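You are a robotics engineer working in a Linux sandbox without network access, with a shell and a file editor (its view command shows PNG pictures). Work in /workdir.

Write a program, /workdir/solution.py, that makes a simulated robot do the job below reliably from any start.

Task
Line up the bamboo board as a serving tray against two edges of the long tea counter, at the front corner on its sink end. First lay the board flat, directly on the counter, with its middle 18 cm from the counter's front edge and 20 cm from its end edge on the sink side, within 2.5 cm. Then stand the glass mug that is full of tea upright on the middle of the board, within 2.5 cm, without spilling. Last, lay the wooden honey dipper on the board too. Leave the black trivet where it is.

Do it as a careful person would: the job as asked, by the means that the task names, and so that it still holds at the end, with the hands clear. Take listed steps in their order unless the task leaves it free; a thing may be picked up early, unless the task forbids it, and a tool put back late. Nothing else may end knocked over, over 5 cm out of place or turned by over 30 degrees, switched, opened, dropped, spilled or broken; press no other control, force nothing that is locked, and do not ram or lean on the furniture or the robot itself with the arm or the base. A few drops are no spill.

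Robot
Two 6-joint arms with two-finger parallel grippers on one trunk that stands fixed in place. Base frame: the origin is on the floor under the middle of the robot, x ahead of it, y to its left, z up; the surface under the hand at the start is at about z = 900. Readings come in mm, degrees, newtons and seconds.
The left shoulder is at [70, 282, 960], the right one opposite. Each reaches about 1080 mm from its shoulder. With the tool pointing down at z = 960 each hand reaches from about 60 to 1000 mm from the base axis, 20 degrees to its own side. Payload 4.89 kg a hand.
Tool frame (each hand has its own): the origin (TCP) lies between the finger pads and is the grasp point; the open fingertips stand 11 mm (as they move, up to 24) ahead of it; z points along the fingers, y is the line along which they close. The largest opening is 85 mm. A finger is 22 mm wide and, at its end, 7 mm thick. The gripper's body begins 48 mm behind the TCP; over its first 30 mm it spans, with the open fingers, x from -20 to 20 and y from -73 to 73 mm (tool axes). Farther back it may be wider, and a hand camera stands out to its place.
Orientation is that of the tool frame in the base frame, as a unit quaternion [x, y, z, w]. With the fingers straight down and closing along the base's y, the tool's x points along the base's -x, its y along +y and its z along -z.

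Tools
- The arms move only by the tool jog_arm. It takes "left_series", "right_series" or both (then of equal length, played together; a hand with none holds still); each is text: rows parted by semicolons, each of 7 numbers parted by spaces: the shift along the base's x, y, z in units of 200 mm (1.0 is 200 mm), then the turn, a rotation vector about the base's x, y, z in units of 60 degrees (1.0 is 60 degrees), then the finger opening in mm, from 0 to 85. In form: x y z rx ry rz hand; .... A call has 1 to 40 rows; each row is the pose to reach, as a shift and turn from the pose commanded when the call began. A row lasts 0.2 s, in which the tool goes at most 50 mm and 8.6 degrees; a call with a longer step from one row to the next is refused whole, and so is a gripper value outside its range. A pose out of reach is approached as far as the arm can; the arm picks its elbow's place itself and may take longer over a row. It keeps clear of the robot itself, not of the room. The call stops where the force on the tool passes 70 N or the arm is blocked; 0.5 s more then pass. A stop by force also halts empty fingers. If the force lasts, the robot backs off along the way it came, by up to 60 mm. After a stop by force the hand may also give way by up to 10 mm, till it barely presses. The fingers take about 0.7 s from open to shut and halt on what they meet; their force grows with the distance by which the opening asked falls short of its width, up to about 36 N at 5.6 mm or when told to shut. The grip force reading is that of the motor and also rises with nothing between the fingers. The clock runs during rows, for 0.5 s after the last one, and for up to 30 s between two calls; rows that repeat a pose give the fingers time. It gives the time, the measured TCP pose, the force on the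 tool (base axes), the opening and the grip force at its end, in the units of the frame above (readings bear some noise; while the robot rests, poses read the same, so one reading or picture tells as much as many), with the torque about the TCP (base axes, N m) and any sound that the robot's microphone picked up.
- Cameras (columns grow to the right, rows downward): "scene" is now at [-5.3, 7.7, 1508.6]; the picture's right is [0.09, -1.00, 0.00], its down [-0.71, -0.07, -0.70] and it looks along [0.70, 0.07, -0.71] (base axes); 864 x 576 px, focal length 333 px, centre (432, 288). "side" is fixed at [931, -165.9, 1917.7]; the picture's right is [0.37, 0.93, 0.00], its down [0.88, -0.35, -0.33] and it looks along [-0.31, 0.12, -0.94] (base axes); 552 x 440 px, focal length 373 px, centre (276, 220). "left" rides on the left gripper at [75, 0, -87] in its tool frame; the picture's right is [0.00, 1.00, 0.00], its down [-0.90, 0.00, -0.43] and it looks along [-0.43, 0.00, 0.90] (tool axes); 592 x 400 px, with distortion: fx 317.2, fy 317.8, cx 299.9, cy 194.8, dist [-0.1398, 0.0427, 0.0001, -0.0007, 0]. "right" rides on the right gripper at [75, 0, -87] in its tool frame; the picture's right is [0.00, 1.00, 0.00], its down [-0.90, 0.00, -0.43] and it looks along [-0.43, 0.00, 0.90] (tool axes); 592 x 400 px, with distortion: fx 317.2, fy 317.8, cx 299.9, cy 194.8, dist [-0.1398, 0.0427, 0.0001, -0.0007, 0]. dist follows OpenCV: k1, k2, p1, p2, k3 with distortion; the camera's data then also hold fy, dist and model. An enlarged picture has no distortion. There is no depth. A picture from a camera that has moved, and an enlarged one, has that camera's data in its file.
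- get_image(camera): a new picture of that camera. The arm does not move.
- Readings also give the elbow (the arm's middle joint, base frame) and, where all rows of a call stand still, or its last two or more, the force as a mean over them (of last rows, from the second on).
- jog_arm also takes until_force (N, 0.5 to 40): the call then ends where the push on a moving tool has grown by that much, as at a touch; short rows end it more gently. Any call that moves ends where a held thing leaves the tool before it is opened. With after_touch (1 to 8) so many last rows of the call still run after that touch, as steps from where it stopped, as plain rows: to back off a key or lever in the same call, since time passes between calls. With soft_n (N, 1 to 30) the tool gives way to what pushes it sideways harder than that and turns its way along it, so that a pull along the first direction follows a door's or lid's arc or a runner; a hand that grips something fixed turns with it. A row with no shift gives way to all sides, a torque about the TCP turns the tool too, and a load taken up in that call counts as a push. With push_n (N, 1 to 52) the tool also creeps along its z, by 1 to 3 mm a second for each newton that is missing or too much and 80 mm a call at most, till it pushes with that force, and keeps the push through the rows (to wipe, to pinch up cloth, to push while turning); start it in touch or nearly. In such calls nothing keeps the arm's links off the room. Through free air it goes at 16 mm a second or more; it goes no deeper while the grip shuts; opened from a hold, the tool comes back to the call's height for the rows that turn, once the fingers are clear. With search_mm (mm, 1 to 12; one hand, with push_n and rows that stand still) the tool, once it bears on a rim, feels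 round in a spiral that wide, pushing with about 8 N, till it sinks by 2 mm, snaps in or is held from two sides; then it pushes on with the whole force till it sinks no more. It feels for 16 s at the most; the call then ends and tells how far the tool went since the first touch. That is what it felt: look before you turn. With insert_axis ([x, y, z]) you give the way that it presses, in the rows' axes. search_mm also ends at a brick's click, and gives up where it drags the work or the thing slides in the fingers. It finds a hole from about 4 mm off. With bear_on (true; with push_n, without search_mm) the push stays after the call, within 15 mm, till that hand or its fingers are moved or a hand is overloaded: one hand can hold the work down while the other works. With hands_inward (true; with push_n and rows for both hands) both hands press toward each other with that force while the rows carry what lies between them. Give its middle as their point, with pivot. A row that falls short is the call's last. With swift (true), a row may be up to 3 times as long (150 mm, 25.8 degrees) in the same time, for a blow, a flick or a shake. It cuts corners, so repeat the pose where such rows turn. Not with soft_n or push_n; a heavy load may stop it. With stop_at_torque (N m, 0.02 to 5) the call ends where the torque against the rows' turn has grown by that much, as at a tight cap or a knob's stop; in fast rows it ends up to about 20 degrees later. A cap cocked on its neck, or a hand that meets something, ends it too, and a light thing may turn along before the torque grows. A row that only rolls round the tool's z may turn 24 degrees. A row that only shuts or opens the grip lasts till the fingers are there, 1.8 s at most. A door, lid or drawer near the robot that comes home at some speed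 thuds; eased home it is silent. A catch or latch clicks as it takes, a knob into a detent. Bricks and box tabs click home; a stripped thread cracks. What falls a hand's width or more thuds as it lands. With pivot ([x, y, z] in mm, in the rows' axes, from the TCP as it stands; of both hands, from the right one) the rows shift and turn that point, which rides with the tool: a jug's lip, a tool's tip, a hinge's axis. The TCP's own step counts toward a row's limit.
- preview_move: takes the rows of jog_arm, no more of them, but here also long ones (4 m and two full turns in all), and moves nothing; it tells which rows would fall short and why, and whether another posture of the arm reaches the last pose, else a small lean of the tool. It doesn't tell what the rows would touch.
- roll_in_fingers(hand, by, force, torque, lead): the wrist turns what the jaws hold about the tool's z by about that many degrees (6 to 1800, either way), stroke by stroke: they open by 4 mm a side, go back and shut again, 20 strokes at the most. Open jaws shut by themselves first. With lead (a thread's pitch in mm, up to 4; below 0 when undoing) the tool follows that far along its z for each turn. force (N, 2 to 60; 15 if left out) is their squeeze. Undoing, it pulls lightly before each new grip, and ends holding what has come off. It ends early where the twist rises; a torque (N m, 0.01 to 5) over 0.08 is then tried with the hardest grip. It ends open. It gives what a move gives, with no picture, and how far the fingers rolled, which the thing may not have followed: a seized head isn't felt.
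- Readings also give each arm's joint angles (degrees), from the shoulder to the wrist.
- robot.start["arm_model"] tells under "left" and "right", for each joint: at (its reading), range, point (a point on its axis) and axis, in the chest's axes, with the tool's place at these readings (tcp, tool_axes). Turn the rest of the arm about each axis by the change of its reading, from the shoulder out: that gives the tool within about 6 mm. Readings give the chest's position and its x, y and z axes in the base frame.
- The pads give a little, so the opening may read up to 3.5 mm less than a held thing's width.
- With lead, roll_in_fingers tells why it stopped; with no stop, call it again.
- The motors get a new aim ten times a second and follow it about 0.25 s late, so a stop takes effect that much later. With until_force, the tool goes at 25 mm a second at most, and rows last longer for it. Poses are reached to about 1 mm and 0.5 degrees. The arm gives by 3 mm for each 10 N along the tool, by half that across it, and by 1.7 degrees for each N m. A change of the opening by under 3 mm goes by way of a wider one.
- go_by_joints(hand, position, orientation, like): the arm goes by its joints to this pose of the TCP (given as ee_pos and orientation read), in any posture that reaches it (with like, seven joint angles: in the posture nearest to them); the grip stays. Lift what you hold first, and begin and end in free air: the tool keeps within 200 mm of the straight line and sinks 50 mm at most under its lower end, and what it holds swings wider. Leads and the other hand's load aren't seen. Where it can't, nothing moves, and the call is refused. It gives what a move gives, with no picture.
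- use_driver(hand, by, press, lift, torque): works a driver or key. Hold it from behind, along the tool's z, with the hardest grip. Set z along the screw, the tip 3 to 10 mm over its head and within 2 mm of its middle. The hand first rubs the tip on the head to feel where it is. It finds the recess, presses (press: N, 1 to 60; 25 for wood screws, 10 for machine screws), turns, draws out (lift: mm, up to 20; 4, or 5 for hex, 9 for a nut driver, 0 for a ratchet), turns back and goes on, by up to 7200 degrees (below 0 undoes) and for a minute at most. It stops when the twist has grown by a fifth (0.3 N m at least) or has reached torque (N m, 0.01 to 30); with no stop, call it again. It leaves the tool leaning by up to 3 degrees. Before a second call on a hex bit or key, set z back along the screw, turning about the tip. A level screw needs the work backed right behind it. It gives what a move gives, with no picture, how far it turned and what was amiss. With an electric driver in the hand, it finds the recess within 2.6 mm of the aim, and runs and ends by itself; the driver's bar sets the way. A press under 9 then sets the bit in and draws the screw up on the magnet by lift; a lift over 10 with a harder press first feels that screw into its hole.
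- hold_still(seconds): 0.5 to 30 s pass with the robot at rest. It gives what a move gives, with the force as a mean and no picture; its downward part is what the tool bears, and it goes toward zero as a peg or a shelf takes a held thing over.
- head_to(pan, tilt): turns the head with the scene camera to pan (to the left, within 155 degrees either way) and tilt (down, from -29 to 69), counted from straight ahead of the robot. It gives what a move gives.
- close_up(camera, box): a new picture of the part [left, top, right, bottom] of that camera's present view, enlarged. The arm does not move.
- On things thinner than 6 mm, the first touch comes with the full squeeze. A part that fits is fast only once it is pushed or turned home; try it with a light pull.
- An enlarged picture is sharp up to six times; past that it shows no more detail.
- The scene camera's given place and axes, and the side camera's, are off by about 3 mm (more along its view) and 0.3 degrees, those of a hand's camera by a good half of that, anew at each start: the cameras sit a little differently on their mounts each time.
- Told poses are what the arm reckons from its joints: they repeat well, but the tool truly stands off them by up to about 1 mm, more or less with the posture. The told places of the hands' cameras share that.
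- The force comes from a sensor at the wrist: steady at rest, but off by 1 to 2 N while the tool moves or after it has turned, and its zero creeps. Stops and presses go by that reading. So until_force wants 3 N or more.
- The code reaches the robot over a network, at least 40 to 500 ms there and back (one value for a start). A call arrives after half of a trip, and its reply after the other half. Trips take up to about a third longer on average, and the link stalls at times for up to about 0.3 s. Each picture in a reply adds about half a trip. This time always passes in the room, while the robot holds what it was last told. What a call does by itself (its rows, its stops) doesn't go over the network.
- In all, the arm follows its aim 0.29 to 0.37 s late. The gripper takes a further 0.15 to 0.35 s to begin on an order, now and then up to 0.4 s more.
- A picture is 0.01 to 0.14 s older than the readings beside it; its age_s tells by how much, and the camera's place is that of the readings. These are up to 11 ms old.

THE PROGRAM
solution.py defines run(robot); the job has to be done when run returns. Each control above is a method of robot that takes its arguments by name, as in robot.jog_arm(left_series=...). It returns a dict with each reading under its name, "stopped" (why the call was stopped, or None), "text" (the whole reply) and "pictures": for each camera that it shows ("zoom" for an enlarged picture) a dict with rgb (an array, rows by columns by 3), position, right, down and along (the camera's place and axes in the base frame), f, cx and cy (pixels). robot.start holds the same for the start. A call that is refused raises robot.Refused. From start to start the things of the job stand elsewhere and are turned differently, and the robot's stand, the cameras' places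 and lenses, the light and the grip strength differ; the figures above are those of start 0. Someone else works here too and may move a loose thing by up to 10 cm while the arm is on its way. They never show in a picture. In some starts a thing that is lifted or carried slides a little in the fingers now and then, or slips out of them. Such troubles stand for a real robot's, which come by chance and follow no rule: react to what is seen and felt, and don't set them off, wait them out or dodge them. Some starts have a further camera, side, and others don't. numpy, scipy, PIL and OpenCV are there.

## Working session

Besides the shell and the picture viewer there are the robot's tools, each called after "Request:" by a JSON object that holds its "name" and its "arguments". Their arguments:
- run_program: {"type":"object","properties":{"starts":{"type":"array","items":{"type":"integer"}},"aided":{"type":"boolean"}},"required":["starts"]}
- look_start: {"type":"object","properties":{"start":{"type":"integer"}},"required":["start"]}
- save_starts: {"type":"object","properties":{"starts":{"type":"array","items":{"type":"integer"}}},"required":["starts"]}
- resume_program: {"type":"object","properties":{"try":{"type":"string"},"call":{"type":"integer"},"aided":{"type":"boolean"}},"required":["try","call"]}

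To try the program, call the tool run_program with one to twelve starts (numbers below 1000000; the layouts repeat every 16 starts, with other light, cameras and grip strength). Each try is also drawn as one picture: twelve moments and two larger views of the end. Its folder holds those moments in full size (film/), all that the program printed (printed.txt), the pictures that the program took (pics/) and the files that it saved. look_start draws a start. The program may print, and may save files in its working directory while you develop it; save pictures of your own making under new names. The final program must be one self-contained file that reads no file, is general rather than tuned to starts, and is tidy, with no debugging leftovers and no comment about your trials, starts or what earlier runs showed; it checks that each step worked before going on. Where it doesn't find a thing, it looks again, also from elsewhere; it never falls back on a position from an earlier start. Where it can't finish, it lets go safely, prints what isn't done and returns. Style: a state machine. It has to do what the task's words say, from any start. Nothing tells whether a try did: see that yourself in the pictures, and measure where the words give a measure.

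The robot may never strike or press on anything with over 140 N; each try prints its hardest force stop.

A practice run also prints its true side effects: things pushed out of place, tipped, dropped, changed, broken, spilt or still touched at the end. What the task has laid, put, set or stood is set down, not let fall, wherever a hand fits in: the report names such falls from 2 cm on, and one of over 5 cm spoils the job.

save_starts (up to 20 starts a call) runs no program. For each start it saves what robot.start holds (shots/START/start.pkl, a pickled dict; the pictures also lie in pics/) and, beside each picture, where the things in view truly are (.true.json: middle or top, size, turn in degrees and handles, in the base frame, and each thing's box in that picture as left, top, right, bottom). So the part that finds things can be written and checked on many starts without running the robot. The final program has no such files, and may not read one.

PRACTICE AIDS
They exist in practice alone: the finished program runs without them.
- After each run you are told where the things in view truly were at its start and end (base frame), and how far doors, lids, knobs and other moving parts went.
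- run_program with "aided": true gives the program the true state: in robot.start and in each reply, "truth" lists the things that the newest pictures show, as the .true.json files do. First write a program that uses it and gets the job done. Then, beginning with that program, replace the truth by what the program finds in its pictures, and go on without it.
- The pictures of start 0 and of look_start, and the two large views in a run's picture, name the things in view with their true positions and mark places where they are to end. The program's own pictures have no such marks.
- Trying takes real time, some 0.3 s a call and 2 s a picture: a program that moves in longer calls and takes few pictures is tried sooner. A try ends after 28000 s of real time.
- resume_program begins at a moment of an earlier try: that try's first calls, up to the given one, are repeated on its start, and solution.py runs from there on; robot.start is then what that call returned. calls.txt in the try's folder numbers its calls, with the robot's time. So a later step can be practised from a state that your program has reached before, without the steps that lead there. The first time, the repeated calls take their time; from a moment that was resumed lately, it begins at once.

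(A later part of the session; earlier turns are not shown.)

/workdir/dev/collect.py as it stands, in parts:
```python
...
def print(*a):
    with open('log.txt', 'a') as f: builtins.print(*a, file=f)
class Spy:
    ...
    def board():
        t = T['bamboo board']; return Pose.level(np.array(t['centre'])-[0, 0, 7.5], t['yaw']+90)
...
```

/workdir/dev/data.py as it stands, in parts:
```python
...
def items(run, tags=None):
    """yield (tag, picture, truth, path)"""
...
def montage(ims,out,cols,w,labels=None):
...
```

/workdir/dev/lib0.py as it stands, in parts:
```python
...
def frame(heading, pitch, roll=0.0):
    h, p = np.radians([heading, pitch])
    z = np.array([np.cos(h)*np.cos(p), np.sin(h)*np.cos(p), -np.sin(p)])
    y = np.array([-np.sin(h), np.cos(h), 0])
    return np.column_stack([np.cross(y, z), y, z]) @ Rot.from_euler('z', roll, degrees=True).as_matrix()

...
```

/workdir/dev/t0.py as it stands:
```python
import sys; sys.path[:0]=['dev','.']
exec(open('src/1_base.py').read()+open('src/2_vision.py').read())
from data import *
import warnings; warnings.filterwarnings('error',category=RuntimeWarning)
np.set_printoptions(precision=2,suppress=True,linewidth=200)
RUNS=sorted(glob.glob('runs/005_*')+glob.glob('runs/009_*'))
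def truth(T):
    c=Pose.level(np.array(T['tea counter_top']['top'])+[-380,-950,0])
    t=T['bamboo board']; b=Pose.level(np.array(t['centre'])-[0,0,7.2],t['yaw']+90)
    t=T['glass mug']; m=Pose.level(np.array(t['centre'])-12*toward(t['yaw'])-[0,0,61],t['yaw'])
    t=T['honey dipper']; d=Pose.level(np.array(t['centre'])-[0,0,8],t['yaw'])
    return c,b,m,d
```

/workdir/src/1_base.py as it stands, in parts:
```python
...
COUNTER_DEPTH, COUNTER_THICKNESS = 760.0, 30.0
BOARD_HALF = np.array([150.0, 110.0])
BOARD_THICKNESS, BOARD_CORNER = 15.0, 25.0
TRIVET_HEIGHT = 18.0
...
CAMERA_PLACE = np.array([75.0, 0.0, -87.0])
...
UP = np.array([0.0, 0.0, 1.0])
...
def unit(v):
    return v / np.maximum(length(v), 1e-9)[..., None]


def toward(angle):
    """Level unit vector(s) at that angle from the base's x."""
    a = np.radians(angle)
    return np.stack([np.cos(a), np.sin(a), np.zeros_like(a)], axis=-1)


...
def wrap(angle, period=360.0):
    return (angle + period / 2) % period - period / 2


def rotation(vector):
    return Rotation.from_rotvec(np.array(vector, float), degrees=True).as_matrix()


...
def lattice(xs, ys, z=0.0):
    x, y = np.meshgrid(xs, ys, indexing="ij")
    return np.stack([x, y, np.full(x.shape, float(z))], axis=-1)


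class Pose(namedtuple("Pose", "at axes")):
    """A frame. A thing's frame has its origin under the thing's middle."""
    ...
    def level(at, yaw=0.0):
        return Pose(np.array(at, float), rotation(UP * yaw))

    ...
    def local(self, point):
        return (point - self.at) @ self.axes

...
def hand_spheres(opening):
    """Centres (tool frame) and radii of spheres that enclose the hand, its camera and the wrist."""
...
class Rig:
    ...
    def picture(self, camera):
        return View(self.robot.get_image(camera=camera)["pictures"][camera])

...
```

View /workdir/pics/a.png

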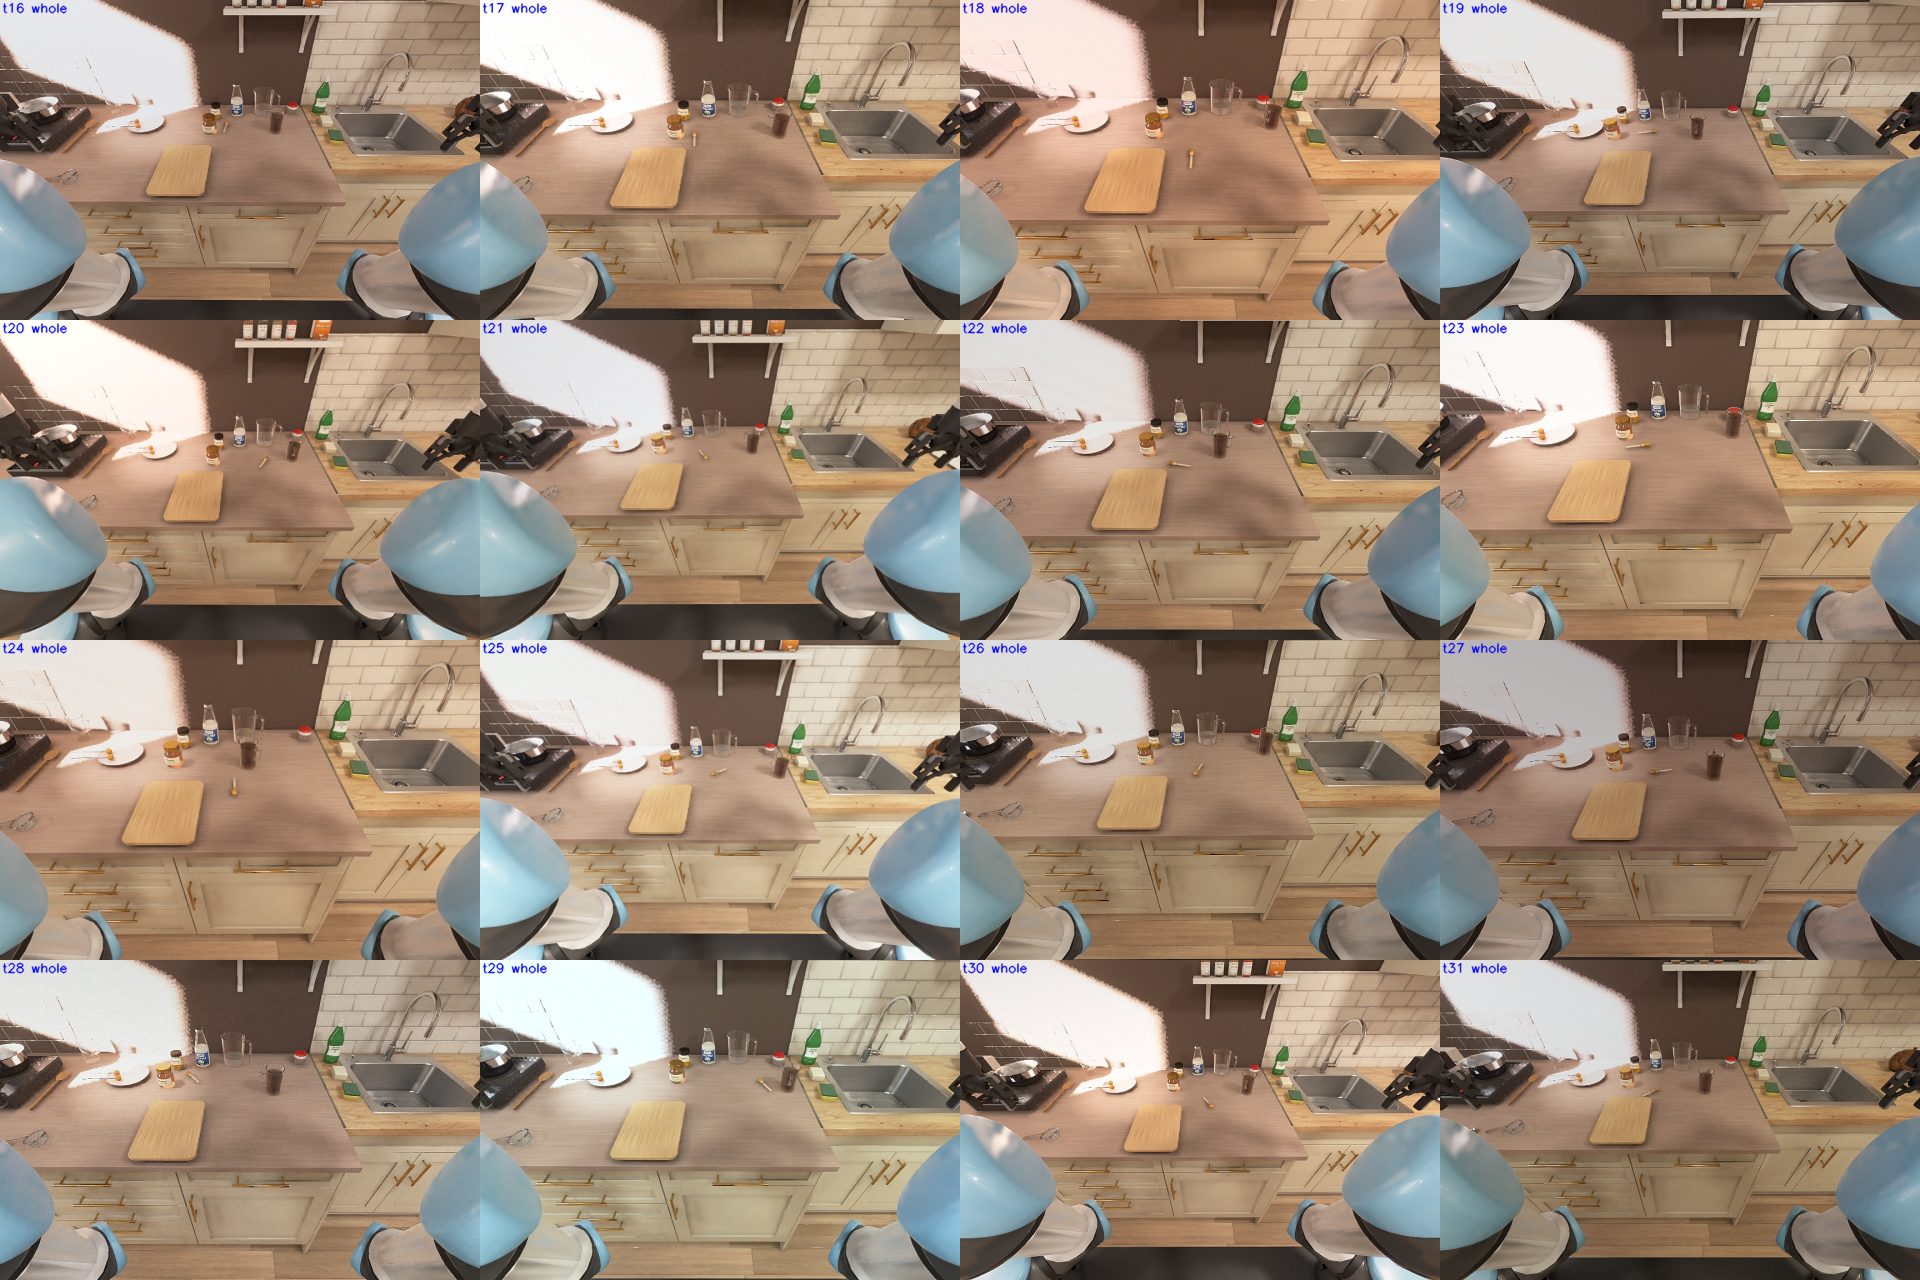

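```bash
cd /workdir && cat > src/2_vision.py <<'EOF'
# ---------------------------------------------------------------- seeing

LIGHT, YELLOW, WARM = range(3)


class View:
    """A picture with its camera. Its tones are logarithmic, so that exposure and colour cast only shift them."""

    def __init__(self, picture):
        self.camera = picture
        self.eye = np.array(picture["position"], float)
        self.axes = np.column_stack([picture["right"], picture["down"], picture["along"]])
        self.size = np.array(picture["rgb"].shape[1::-1])
        red, green, blue = cv2.split(np.log(cv2.GaussianBlur(picture["rgb"].astype(np.float32), (0, 0), 0.8) + 8))
        self.tones = cv2.merge([(red + green) / 2, 2 * green - red - blue, red - blue])

    def project(self, points):
        x, y, z = np.moveaxis((points - self.eye) @ self.axes, -1, 0)
        z = np.where(z > 1, z, np.nan)
        x, y = x / z, y / z
        k1, k2, p1, p2, k3 = self.camera.get("dist", np.zeros(5))
        r2 = x * x + y * y
        radial = 1 + r2 * (k1 + r2 * (k2 + r2 * k3))
        u = x * radial + 2 * p1 * x * y + p2 * (r2 + 2 * x * x)
        v = y * radial + 2 * p2 * x * y + p1 * (r2 + 2 * y * y)
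        focal = self.camera["f"]
        return np.stack([self.camera["cx"] + focal * u, self.camera["cy"] + self.camera.get("fy", focal) * v], axis=-1)

    def hide(self, centres, radii):
        """Blank out what these spheres cover."""
        for centre, radius in zip(centres, radii):
            sight = unit(centre - self.eye)
            rim = rotation(np.arange(0, 360, 20)[:, None] * sight) @ unit(np.cross(sight, self.axes[:, 0]))
            pixels = self.project(centre + radius * rim)
            if (abs(pixels) < 9999).all():
                cv2.fillConvexPoly(self.tones, pixels.astype(np.int32), (np.nan,) * 3)

    def sample(self, points, image=None):
        """The tones (or another image of this view) where the points appear; NaN where nothing is seen."""
        image = self.tones if image is None else image
        pixels = np.nan_to_num(self.project(points) - 0.5, nan=-9).clip(-9, 9999).astype(np.float32)
        values = cv2.remap(image, pixels.reshape(len(pixels), -1, 2), None, cv2.INTER_LINEAR, borderValue=(np.nan,) * 4)
        return values.reshape(pixels.shape[:-1] + image.shape[2:])

    def step(self, points, outward, width):
        """The tones just inside an outline less those just outside it."""
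        return np.mean([self.sample(points - share * width * outward) - self.sample(points + share * width * outward)
                        for share in (0.35, 1.0)], axis=0)


def vote(values, full):
    """Mean over the last axis, where each value counts as 1 at the most and as 0 if it was not seen."""
    return np.nan_to_num(np.clip(values / full, -1, 1)).mean(axis=-1)


def climb(score, guess, steps):
    """The parameters near guess with the best score."""
    simplex = np.vstack([np.zeros(len(steps)), np.eye(len(steps))])
    best = optimize.minimize(lambda x: -score(guess + x * steps), simplex[0], method="Nelder-Mead",
                             options={"initial_simplex": simplex, "xatol": 0.05, "fatol": 1.0})
    return guess + best.x * steps


def peaks(scores, spacing, count):
    """Indices of the highest local maxima of a map."""
    tops = np.argwhere(scores == ndimage.maximum_filter(scores, spacing))
    return sorted(map(tuple, tops), key=lambda index: -scores[index])[:count]


Sighting = namedtuple("Sighting", "pose score")


# The counter is pinker than the cupboards, the floor and the sink's top around it.

def corner_score(view, at, yaw, width):
    score = 0.0
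    for along, outward in ((toward(yaw + 90), -toward(yaw)), (toward(yaw), -toward(yaw + 90))):
        edge = at[..., None, :] + np.arange(15, 420, 12)[:, None] * along
        edge = edge - UP * COUNTER_THICKNESS * ((view.eye - edge) @ outward > 0)[..., None]
        score = score + vote(view.step(edge, outward, width)[..., YELLOW], -0.08) / 2
    return score


def spot_corner(view, height):
    """The counter's front corner at the sink: x runs along its end edge, y along its front edge."""
    places = lattice(np.arange(200, 800, 12), np.arange(-900, 200, 12), height)
    yaws = np.arange(-15.0, 16.0, 5.0)
    scores = np.array([corner_score(view, places, yaw, 25) for yaw in yaws])
    k, i, j = np.unravel_index(scores.argmax(), scores.shape)
    return fit_corner(view, Pose.level(places[i, j], yaws[k]))


def fit_corner(view, guess):
    def score(p):
        return corner_score(view, guess.at + [p[0], p[1], 0], guess.yaw + p[2], width)

    shift = np.zeros(3)
    for width in (24, 10, 4):
        shift = climb(score, shift, width * np.array([0.5, 0.5, 0.1]))
    return Sighting(Pose.level(guess.at + [shift[0], shift[1], 0], guess.yaw + shift[2]), score(shift))


# The board is yellower than the counter.

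def board_outline():
    """Points round the board's underside and their outward normals, in its frame."""
    core = BOARD_HALF - BOARD_CORNER
    shares = np.linspace(-1, 1, 25)
    sides = [(sign * np.array(point), sign * toward(angle)) for sign in (1, -1) for s in shares
             for point, angle in (([core[0], s * core[1], 0], 0), ([s * core[0], core[1], 0], 90))]
    bends = [(np.sign(toward(angle)) * [*core, 0], toward(angle)) for angle in np.arange(9, 360, 18)]
    points, normals = map(np.array, zip(*sides + bends))
    return points + BOARD_CORNER * normals, normals


BOARD_EDGE, BOARD_NORMALS = board_outline()


def board_score(view, board, width):
    edge, outward = board.point(BOARD_EDGE), BOARD_NORMALS @ board.axes.T
    far_side = ((view.eye - edge) * outward).sum(-1) < 0
    edge = edge + np.where(far_side, BOARD_THICKNESS - 1, 1)[:, None] * board.axes[:, 2]
    return vote(view.step(edge, outward, width)[..., YELLOW], 0.12)


def spot_board(view, corner):
    cell = 5
    places = corner.point(lattice(np.arange(-60, COUNTER_DEPTH, cell), np.arange(-20, 1400, cell), TRIVET_HEIGHT))
    yellow = view.sample(places)[..., YELLOW]
    yellow = np.nan_to_num(np.clip((yellow - np.nanmedian(yellow)) / 0.12, 0, 1), nan=0.3)
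    window = lattice(*[np.arange(-220, 221, cell)] * 2)
    options = []
    for yaw in range(-90, 90, 6):
        beyond = (abs(Pose.level([0, 0, 0], yaw).local(window)[..., :2]) - BOARD_HALF).max(-1)
        inside, around = beyond < 0, (beyond > 0) & (beyond < 30)
        scores = cv2.filter2D(yellow, -1, inside / inside.sum() - around / around.sum(), borderType=cv2.BORDER_CONSTANT)
        options.append(Sighting(Pose.level(places[peaks(scores, 3, 1)[0]], corner.yaw + yaw), scores.max()))
    return fit_board([view], max(options, key=lambda option: option.score).pose, level=True)


def fit_board(views, guess, level):
    """The board's pose by its outline. It takes two views to tell whether it is level."""
    def pose(p):
        return Pose(guess.at + p[:3], rotation([0, 0, p[3]] if level else p[3:]) @ guess.axes)

    def score(p):
        return np.mean([board_score(view, pose(p), width) for view in views])

    shift = np.zeros(4 if level else 6)
    for width in (30, 14, 7, 4):
        shift = climb(score, shift, width * np.array([0.5, 0.5, 0.5, 0.2, 0.2, 0.2])[:len(shift)])
    return Sighting(pose(shift), score(shift))

EOF
cat >> dev/t0.py <<'EOF'
import time
def view(p,opening=85):
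    v=View(p)
    if 'dist' in p:
        C=np.column_stack([[0,1,0],unit(np.array([-.9,0,-.43])),unit(np.array([-.43,0,.9]))])
        A=v.axes@C.T; t=Pose(v.eye-A@CAMERA_PLACE,A); c,r=hand_spheres(opening); v.tool=t
        v.hide(t.point(c[:13]),r[:13])
    return v
def err(a,b,per=360): return np.r_[a.at-b.at,wrap(a.yaw-b.yaw,per)]
def tone_img(t):
    t=t-np.nanmedian(t.reshape(-1,3),0); return np.nan_to_num(t*[120,600,200]+128)
EOF
cat > dev/t1.py <<'EOF'
exec(open('dev/t0.py').read())
np.set_printoptions(precision=1)
ims=[]
for r in RUNS:
    D={tag:(view(p),T) for tag,p,T,_ in items(r,['whole','corner','zone0','boardL','boardR'])}
    c,b,m,d=truth(D['whole'][1]); t=time.time()
    s=spot_corner(D['whole'][0],900); t1=time.time(); f=fit_corner(D['corner'][0],s.pose); t2=time.time()
    sb=spot_board(D['whole'][0],f.pose); t3=time.time(); fb=fit_board([D['boardL'][0],D['boardR'][0]],sb.pose,False); t4=time.time()
    print(r[-2:],err(s.pose,c)[[0,1,3]],'%.2f'%s.score,err(f.pose,c)[[0,1,3]],'%.2f |'%f.score,err(sb.pose,b),'%.2f'%sb.score,err(fb.pose,b),np.degrees(fb.pose.axes[:2,2]),'%.2f'%fb.score)
print(np.diff([t,t1,t2,t3,t4]))
montage([tone_img(D[k][0].tones) for k in D],'pics/a.png',3,500)
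EOF
python3 dev/t1.py 2>&1 | tail -20
```

```text
16 [-4.3 -1.5  0. ] 0.67 [-1.7  0.3 -0.8] 0.43 | [-2.4 -2.4 -5.9 -0.2] 0.62 [ 1.3  0.2  0.4 -0.3] [ 0.1 -0.3] 0.60
17 [ 9.1 -2.2  0.1] 0.71 [ 0.6 -1.8 -0.5] 0.34 | [ 3.5  0.8  6.3 -0.3] 0.63 [-0.7  0.  -0.9  0.1] [0.  0.1] 0.61
18 [ 0.6 -6.  -0.3] 0.72 [ 0.5 -0.7 -0.3] 0.38 | [-1.7 -4.3  3.7 -0.4] 0.69 [-1.8  0.8 -1.3  0.6] [-0.4  0.1] 0.54
19 [ 5.  -7.9  0.1] 0.65 [-0.5 -1.  -0.3] 0.39 | [ 1.8 -5.2 -0.9 -0.2] 0.61 [ 1.6 -0.9 -0.3 -0.1] [-0.2  0.2] 0.58
20 [ 6.3 -1.  -0.2] 0.63 [ 2.4  1.9 -0. ] 0.39 | [ 9.  -5.9 -5.7 -0.1] 0.54 [-3.6 -1.8  5.5  0. ] [-0.2 -0.7] 0.41
21 [13.1 -4.4 -0.2] 0.57 [-1.9  1.3 -0.6] 0.39 | [ 4.1 -0.9  8.6  0.1] 0.52 [-0.1 -1.  -0.  -0.3] [ 0.  -0.1] 0.59
22 [ 7.4 -0.1  0.2] 0.71 [ 2.7 -4.   2.6] 0.20 | [5.1 0.5 0.  0. ] 0.69 [-0.7 -1.7 -1.5  0.2] [-0.1  0.3] 0.57
23 [ 7.7 -2.4  0.3] 0.71 [-3.8  0.6 -0.4] 0.41 | [ 1.1 -0.6  2.4  0.1] 0.66 [-0.4  0.3 -3.1  0.2] [0.4 0.3] 0.53
24 [ 1.8 -1.4  0.5] 0.70 [-1.7  0.2 -0.6] 0.36 | [-4.2 -1.4 -3.7  0.2] 0.71 [ 0.9  0.4 -2.7 -0.2] [-0.1 -0.2] 0.57
25 [ 1.5 -0.  -0. ] 0.63 [ 1.7  1.6 -0.5] 0.40 | [-0.9 -0.6 -0.1 -0.5] 0.60 [ 0.2 -0.5  0.9 -0.3] [0.3 0.1] 0.57
26 [ 2.2 -0.4  0.1] 0.65 [-2.6  3.2 -1.1] 0.52 | [ 0.9 -0.4 -5.   0.1] 0.66 [-0.1 -1.2 -1.3 -0.4] [0.2 0.5] 0.62
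27 [-1.9  2.5 -0. ] 0.71 [-0.8  1.  -0.5] 0.33 | [-3.8  2.7 -0.6  0.1] 0.71 [-0.2 -2.6 -2.5 -0.2] [0.2 0.3] 0.55
28 [ 1.4  2.8 -0. ] 0.68 [2.7 0.7 0.4] 0.42 | [ 1.1  2.6 -0.7 -0.1] 0.66 [-0.1 -0.5  0.7 -0.6] [-0.2  0.1] 0.59
29 [ 4.3  3.7 -0. ] 0.67 [ 8.3 -6.1  3.1] 0.26 | [-0.3  1.5  2.9  0. ] 0.64 [-0.4  0.7 -0.6 -0.4] [1.  0.1] 0.47
30 [6.5 2.4 0.1] 0.63 [ 0.7 -0.3 -0. ] 0.42 | [-2.5  2.5  4.   0.1] 0.56 [-0.   1.6 -0.2  0.6] [-0.1 -0.7] 0.52
31 [ 6.3 -4.1  0.1] 0.62 [-4.7  0.4 -0.8] 0.57 | [ 9.  -0.8 -2.6  0.1] 0.52 [-1.   0.7 -0.6  0.5] [-0.  -0.5] 0.58
[1.5 0.2 0.4 0.5]
```

View /workdir/pics/a.png

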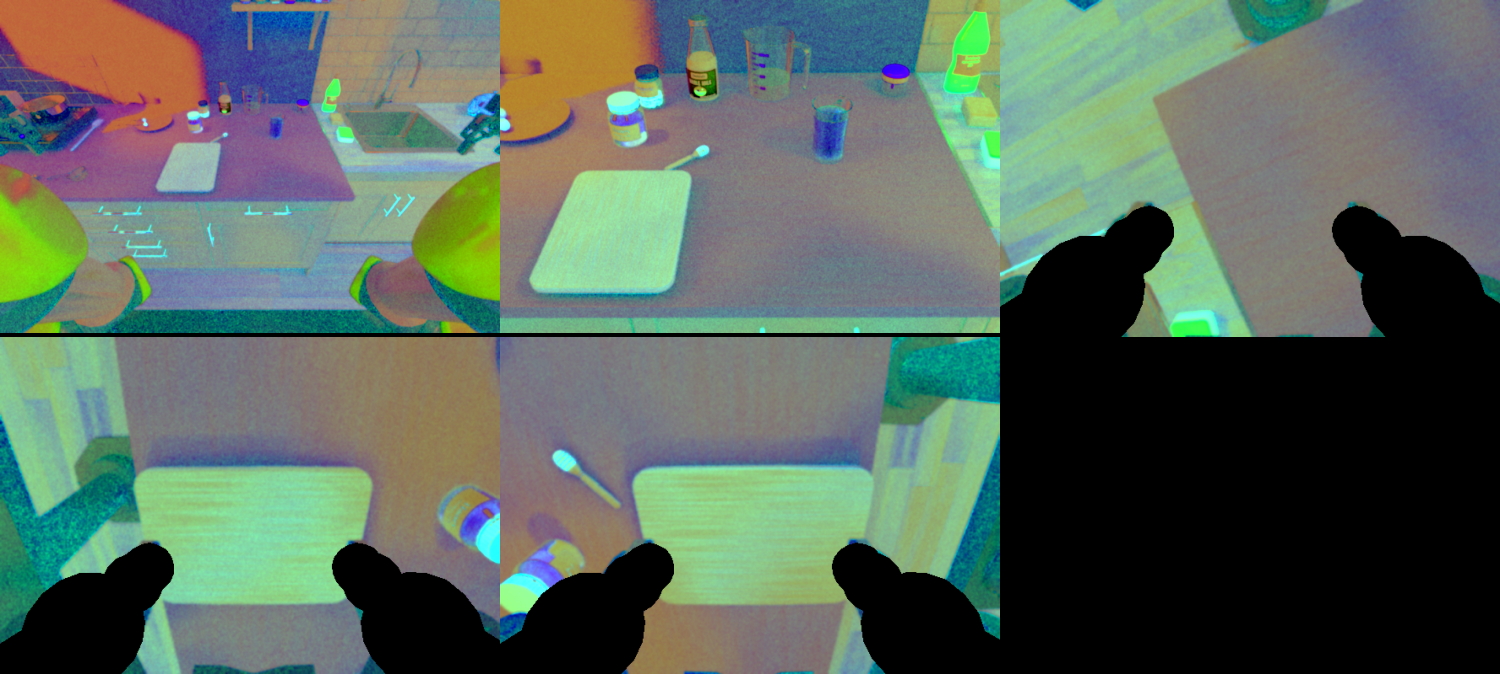

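```bash
cd /workdir && cat > dev/t1.py <<'EOF'
exec(open('dev/t0.py').read())
np.set_printoptions(precision=1)
ims=[]
def climb(score, guess, steps):
    best, top = guess, score(guess)
    moves=np.vstack([np.eye(len(steps)), unit(np.random.default_rng(0).normal(size=(2*len(steps),len(steps))))])*steps
    for scale in (1, .5, .25, .125):
        improved=True
        while improved:
            improved=False
            for move in (*moves, *-moves):
                value=score(best+scale*move)
                if value>top: best, top, improved = best+scale*move, value, True
    return best
for r in RUNS:
    D={tag:(view(p),T) for tag,p,T,_ in items(r,['laidL','laidR','boardL','boardR','lifted','carried'])}
    out=[r[-2:]]
    for k in ('board','laid'):
        c,b,m,d=truth(D[k+'L'][1]); t=time.time(); V=[D[k+'L'][0],D[k+'R'][0]]
        fb=fit_board(V,Pose.level(b.at+[9,-6,-6],b.yaw+1),False); t4=time.time()
        out+=[err(fb.pose,b),np.degrees(fb.pose.axes[:2,2]),'%.2f'%fb.score,'%.2f'%np.mean([board_score(v,b,4) for v in V])]
    for k in ('lifted','carried'):
        c,b,m,d=truth(D[k][1]);fb=fit_board([D[k][0]],Pose.level(b.at+[9,-6,-6],b.yaw+1),True); out+=[err(fb.pose,b),'%.2f'%fb.score]
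    print(*out)
    if r[-2:] in('20','29'): ims+=[D['boardL'][0].camera['rgb'],tone_img(D['boardL'][0].tones),D['boardR'][0].camera['rgb'],tone_img(D['boardR'][0].tones)]
print(t4-t)
montage(ims,'pics/a.png',4,400)
EOF
python3 dev/t1.py 2>&1 | tail -20
```

```text
16 [ 1.2  0.2  0.4 -0.2] [ 0.1 -0.2] 0.60 0.59 [ 1.4  0.1  1.2 -0.5] [ 0.2 -0.1] 0.67 0.64 [ 2.1 -1.6 -9.2 -0.1] 0.65 [ 1.4 -7.1 -9.5  0.1] 0.68
17 [-1.  -0.  -0.8  0.1] [-0.   0.1] 0.61 0.59 [ 0.4  0.5 -0.2  0.3] [-0.1  0.2] 0.64 0.62 [6.5 2.1 3.3 0.4] 0.65 [ 7.3  0.2  1.5 -0.2] 0.69
18 [-1.8  0.8 -1.3  0.6] [-0.5  0.1] 0.54 0.49 [-1.3  0.6 -0.7  0.3] [0.3 0.1] 0.63 0.59 [-0.5 -4.1  2.5 -0.5] 0.66 [ 3.6 -7.4 -3.  -0.3] 0.68
19 [ 1.6 -0.9 -0.3 -0. ] [-0.1  0.2] 0.58 0.55 [ 1.3 -0.4 -0.1 -0.4] [-0.2  0.2] 0.65 0.61 [ 4.6 -3.5 -4.7  0.1] 0.68 [ 6.1 -8.4 -2.  -0. ] 0.69
20 [-3.4 -1.8  5.5  0.2] [-0.1 -0.7] 0.41 0.26 [-1.2  2.   3.6 -0. ] [-0.1  0.9] 0.46 0.30 [11.3 -4.4 -9.1 -0.1] 0.65 [11.5 -8.5 -9.4 -0.4] 0.61
21 [ 0.  -1.   0.  -0.3] [ 0.  -0.1] 0.59 0.58 [ 0.7 -0.2  0.7 -0.2] [ 0.1 -0.1] 0.56 0.55 [ 4.  -1.8  9.2  0.3] 0.64 [ 9.3 -2.9  5.6  0.5] 0.68
22 [-0.7 -1.9 -1.4  0.2] [-0.1  0.2] 0.57 0.52 [ 0.1 -1.8 -1.4  0.1] [-0.  -0.1] 0.59 0.54 [ 6.2  1.1 -1.8  0.6] 0.65 [4.4 0.3 0.7 0.2] 0.69
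23 [-0.6  0.3 -3.2  0.1] [0.3 0.3] 0.53 0.45 [-0.9 -0.5 -3.4  0.1] [0.3 0.2] 0.60 0.48 [ 3.1 -0.3  1.6  0.1] 0.63 [ 7.1 -2.9 -1.1  0.6] 0.67
24 [ 0.9  0.5 -2.6 -0.1] [-0. -0.] 0.57 0.51 [ 0.9 -0.5 -2.1 -0.3] [ 0.  -0.1] 0.63 0.57 [ 1.4  0.7 -8.8  0.1] 0.66 [ 5.2 -3.7 -7.6  0.3] 0.68
25 [ 0.1 -0.4  0.9 -0.3] [0.4 0.2] 0.57 0.55 [ 1.   0.4  1.1 -0.5] [0.3 0.3] 0.58 0.55 [ 1.8  0.6 -2.6 -0.4] 0.66 [ 5.  -2.3 -5.   0. ] 0.67
26 [-0.1 -1.1 -1.3 -0.4] [0.1 0.5] 0.62 0.57 [-1.2 -1.2 -0.8 -0.1] [-0.1  0.4] 0.71 0.65 [  9.2   3.3 -11.5   0.3] 0.67 [ 9.  -3.2 -8.4  0.1] 0.66
27 [-0.3 -2.6 -2.5 -0.2] [0.1 0.3] 0.55 0.45 [-0.8 -2.3 -1.9 -0.3] [-0.1  0.6] 0.57 0.44 [-1.6  2.7 -0.7  0.2] 0.65 [ 0.3  0.5 -3.5  0.1] 0.71
28 [-0.3 -0.3  0.7 -0.7] [-0.4  0.3] 0.59 0.57 [ 0.5  0.2  0.9 -0.5] [0.  0.6] 0.68 0.65 [ 2.7  2.3 -1.1  0.3] 0.66 [ 1.   0.9 -1.8 -0. ] 0.67
29 [-1.4 -0.4 -3.2  0.4] [-0.5  1.2] 0.46 0.43 [-0.3 -0.3 -2.  -0.2] [0.3 0.2] 0.64 0.57 [ 4.9  3.4 -0.6 -0. ] 0.64 [ 4.7  0.1 -3.1  0.2] 0.67
30 [-0.5  1.9 -0.1  0.7] [-0.2 -0.5] 0.52 0.46 [0.7 1.7 0.2 0.4] [-0.1 -0.5] 0.60 0.52 [ 4.1  4.6 -1.5  0.3] 0.63 [ 8.3  1.  -3.6  0.4] 0.63
31 [-1.1  0.7 -0.7  0.6] [-0.1 -0.4] 0.58 0.53 [-0.7  0.  -0.3  0.4] [ 0.5 -0.6] 0.63 0.60 [ 8.7  1.7 -5.   0.1] 0.66 [ 4.1 -4.  -0.1  0.6] 0.66
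2.0949902534484863
```

View /workdir/pics/a.png

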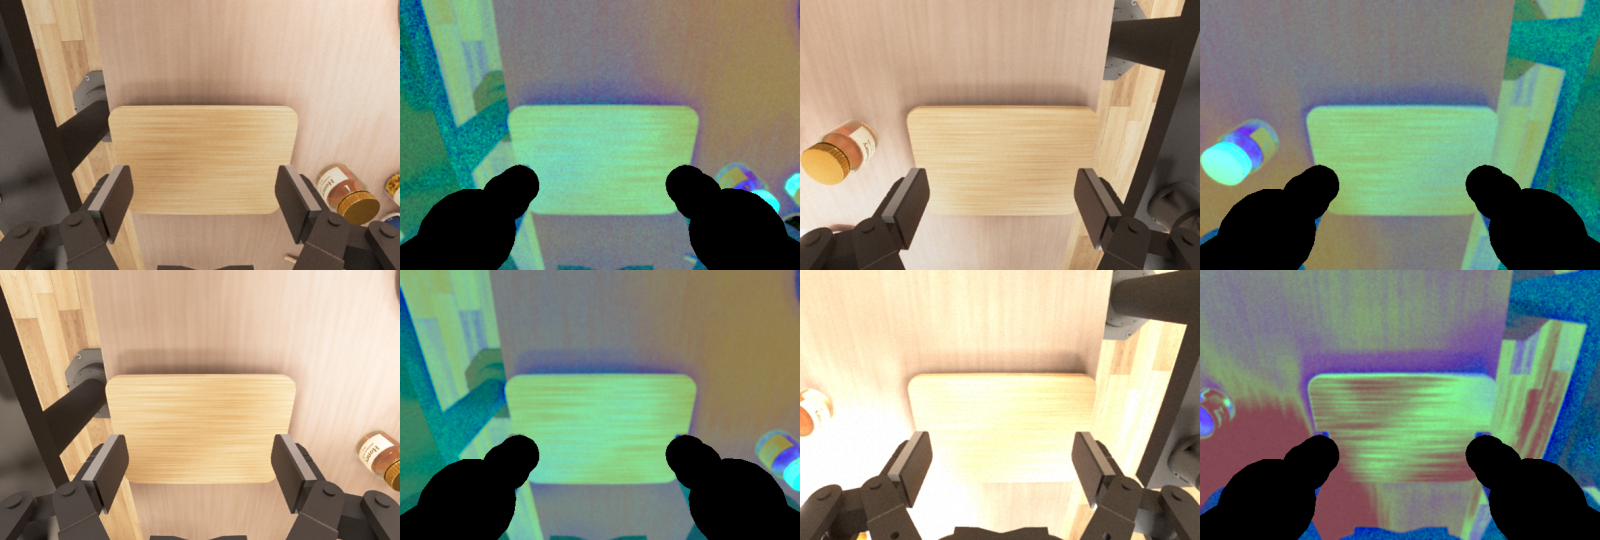

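```bash
cd /workdir && python3 dev/data.py 6 300 corner,laidR,mugtop,mugzoom,mugpre,diptop,dipside,dippre,endtop runs/009_start29 runs/009_start22 2>&1 | tail -3; cat > dev/t1.py <<'EOF'
exec(open('dev/t0.py').read())
tags='corner,boardL,boardR,laidL,laidR,mugtop,mugzoom,mugpre,diptop,dipside,dippre,endtop,zone0'.split(',')
print(tags)
for r in RUNS:
    D={t:p for t,p,T,_ in items(r,tags)}
    print(r[-2:],*['%3d/%2d'%(D[t]['rgb'].mean(),100*(D[t]['rgb'][...,0]>250).mean()) if t in D else '  -   ' for t in tags])
EOF
python3 dev/t1.py 2>&1 | tail -20
```

```text
['corner', 'boardL', 'boardR', 'laidL', 'laidR', 'mugtop', 'mugzoom', 'mugpre', 'diptop', 'dipside', 'dippre', 'endtop', 'zone0']
16 156/ 0 146/ 0 172/34 135/ 0 165/15 161/ 6 141/ 0 148/ 0 154/ 2 148/ 1 143/ 0 157/ 6 134/ 0
17 173/ 0 154/ 0 168/28 148/ 2 167/25 159/ 1 158/ 2 155/ 6 144/ 0 135/ 0 150/ 0 138/ 0 146/ 2
18 191/63 172/37 183/63 146/ 0 181/54 182/47 179/35 172/39 139/ 0 144/ 0 148/ 0 156/ 6 146/ 8
19 160/ 0 148/ 1 151/ 0 149/ 5 158/ 0 149/ 0 142/ 0 155/ 5 138/ 0 154/ 1 170/ 9 153/ 2 140/ 0
20 155/ 0 139/ 0 149/ 0 131/ 0 149/ 0 155/ 4 163/ 6 140/ 0 148/ 0 156/ 2 136/ 0 154/ 0 143/ 1
21 169/ 3 147/ 0 170/32 132/ 0 148/ 0 160/ 9 155/ 0 165/21 140/ 0 133/ 0 137/ 0 132/ 0 139/ 0
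22 167/ 0 147/ 0 139/ 0 135/ 0 162/ 0 145/ 0 151/ 0 140/ 0 151/ 0 165/ 3 147/ 0 145/ 0 148/ 0
23 166/ 1 160/ 0 156/ 0 139/ 0 160/ 0 145/ 0 126/ 0 140/ 0 163/ 0 151/ 0 157/ 0 157/ 0 143/ 7
24 159/ 0 161/ 0 156/ 0 134/ 0 159/ 0 161/ 0 144/ 0 137/ 0 152/ 0 154/ 0 142/ 0 166/ 3 151/ 0
25 155/ 0 156/ 0 144/ 0 138/ 0 157/ 0 148/ 0 131/ 0 141/ 0 140/ 0 146/ 0 133/ 0 136/ 0 164/ 0
26 182/21 191/69 168/20 179/53 175/32 140/ 0 146/ 0 154/ 9 196/72 180/50 170/18 175/44 130/ 0
27 157/ 0 167/ 9 141/ 0 150/ 2 155/ 0 154/ 0 125/ 0 150/ 0 162/ 0 154/ 0 155/ 1 145/ 0 112/ 0
28 160/ 0 165/15 165/20 136/ 0 171/25 160/ 0 139/ 0 167/22 143/ 1 134/ 0 155/ 1 150/ 0 139/ 0
29 189/45 163/ 4 191/65 143/ 0 180/47 172/26 168/11 170/23 188/52 177/36 179/41 185/41 154/ 0
30 163/ 0 159/ 7 150/ 0 153/ 1 146/ 0 147/ 0 142/ 0 135/ 0 144/ 0 144/ 0 132/ 0 166/ 0 153/ 8
31 140/ 0 158/ 0 140/ 0 132/ 0 131/ 0 121/ 0 132/ 0 122/ 0 172/20 134/ 0 171/13 153/ 1 123/ 0
```

View /workdir/pics/a.png

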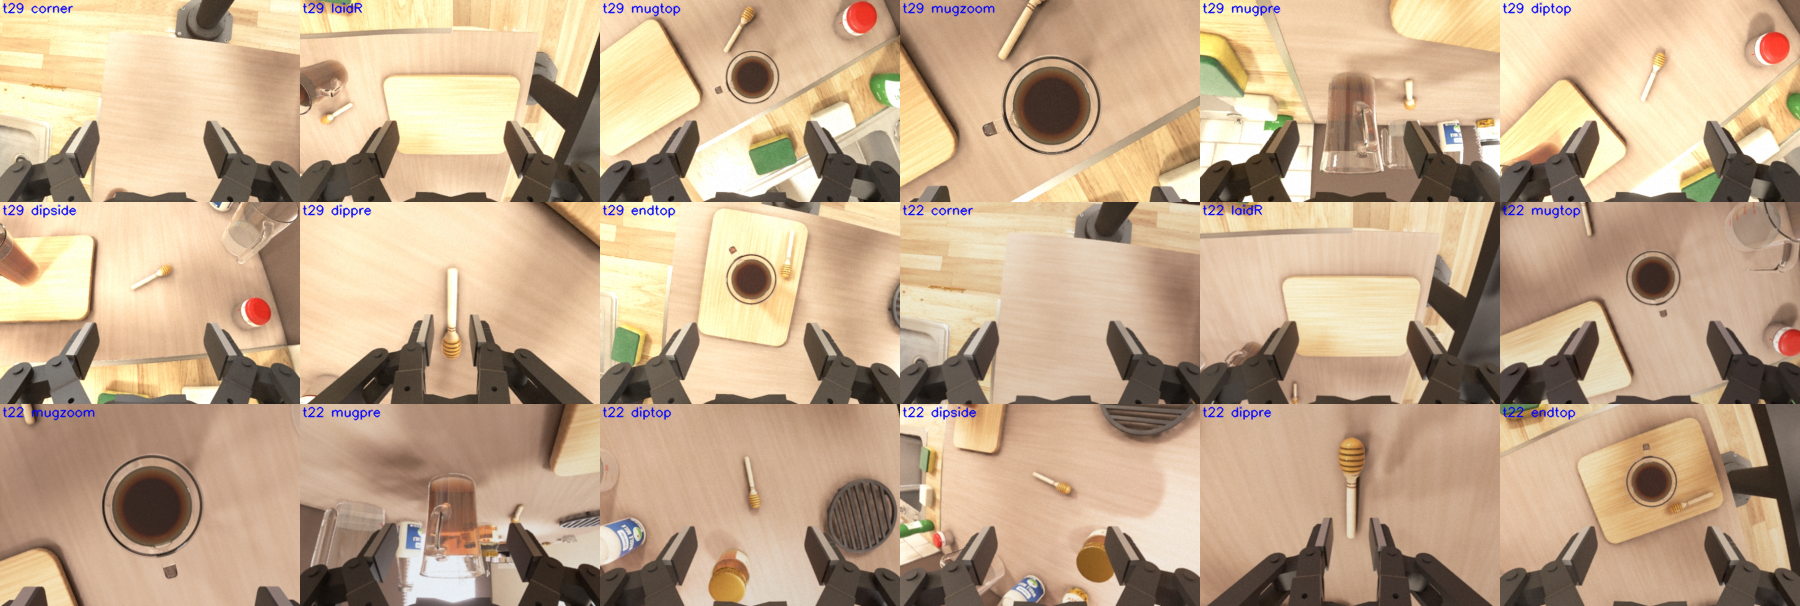

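```bash
cd /workdir && python3 dev/data.py 6 300 mugzoom,mugpre,mugcarry runs/005_* runs/009_start2[016789] 2>&1 | tail -3
```

```text
(no output)
```

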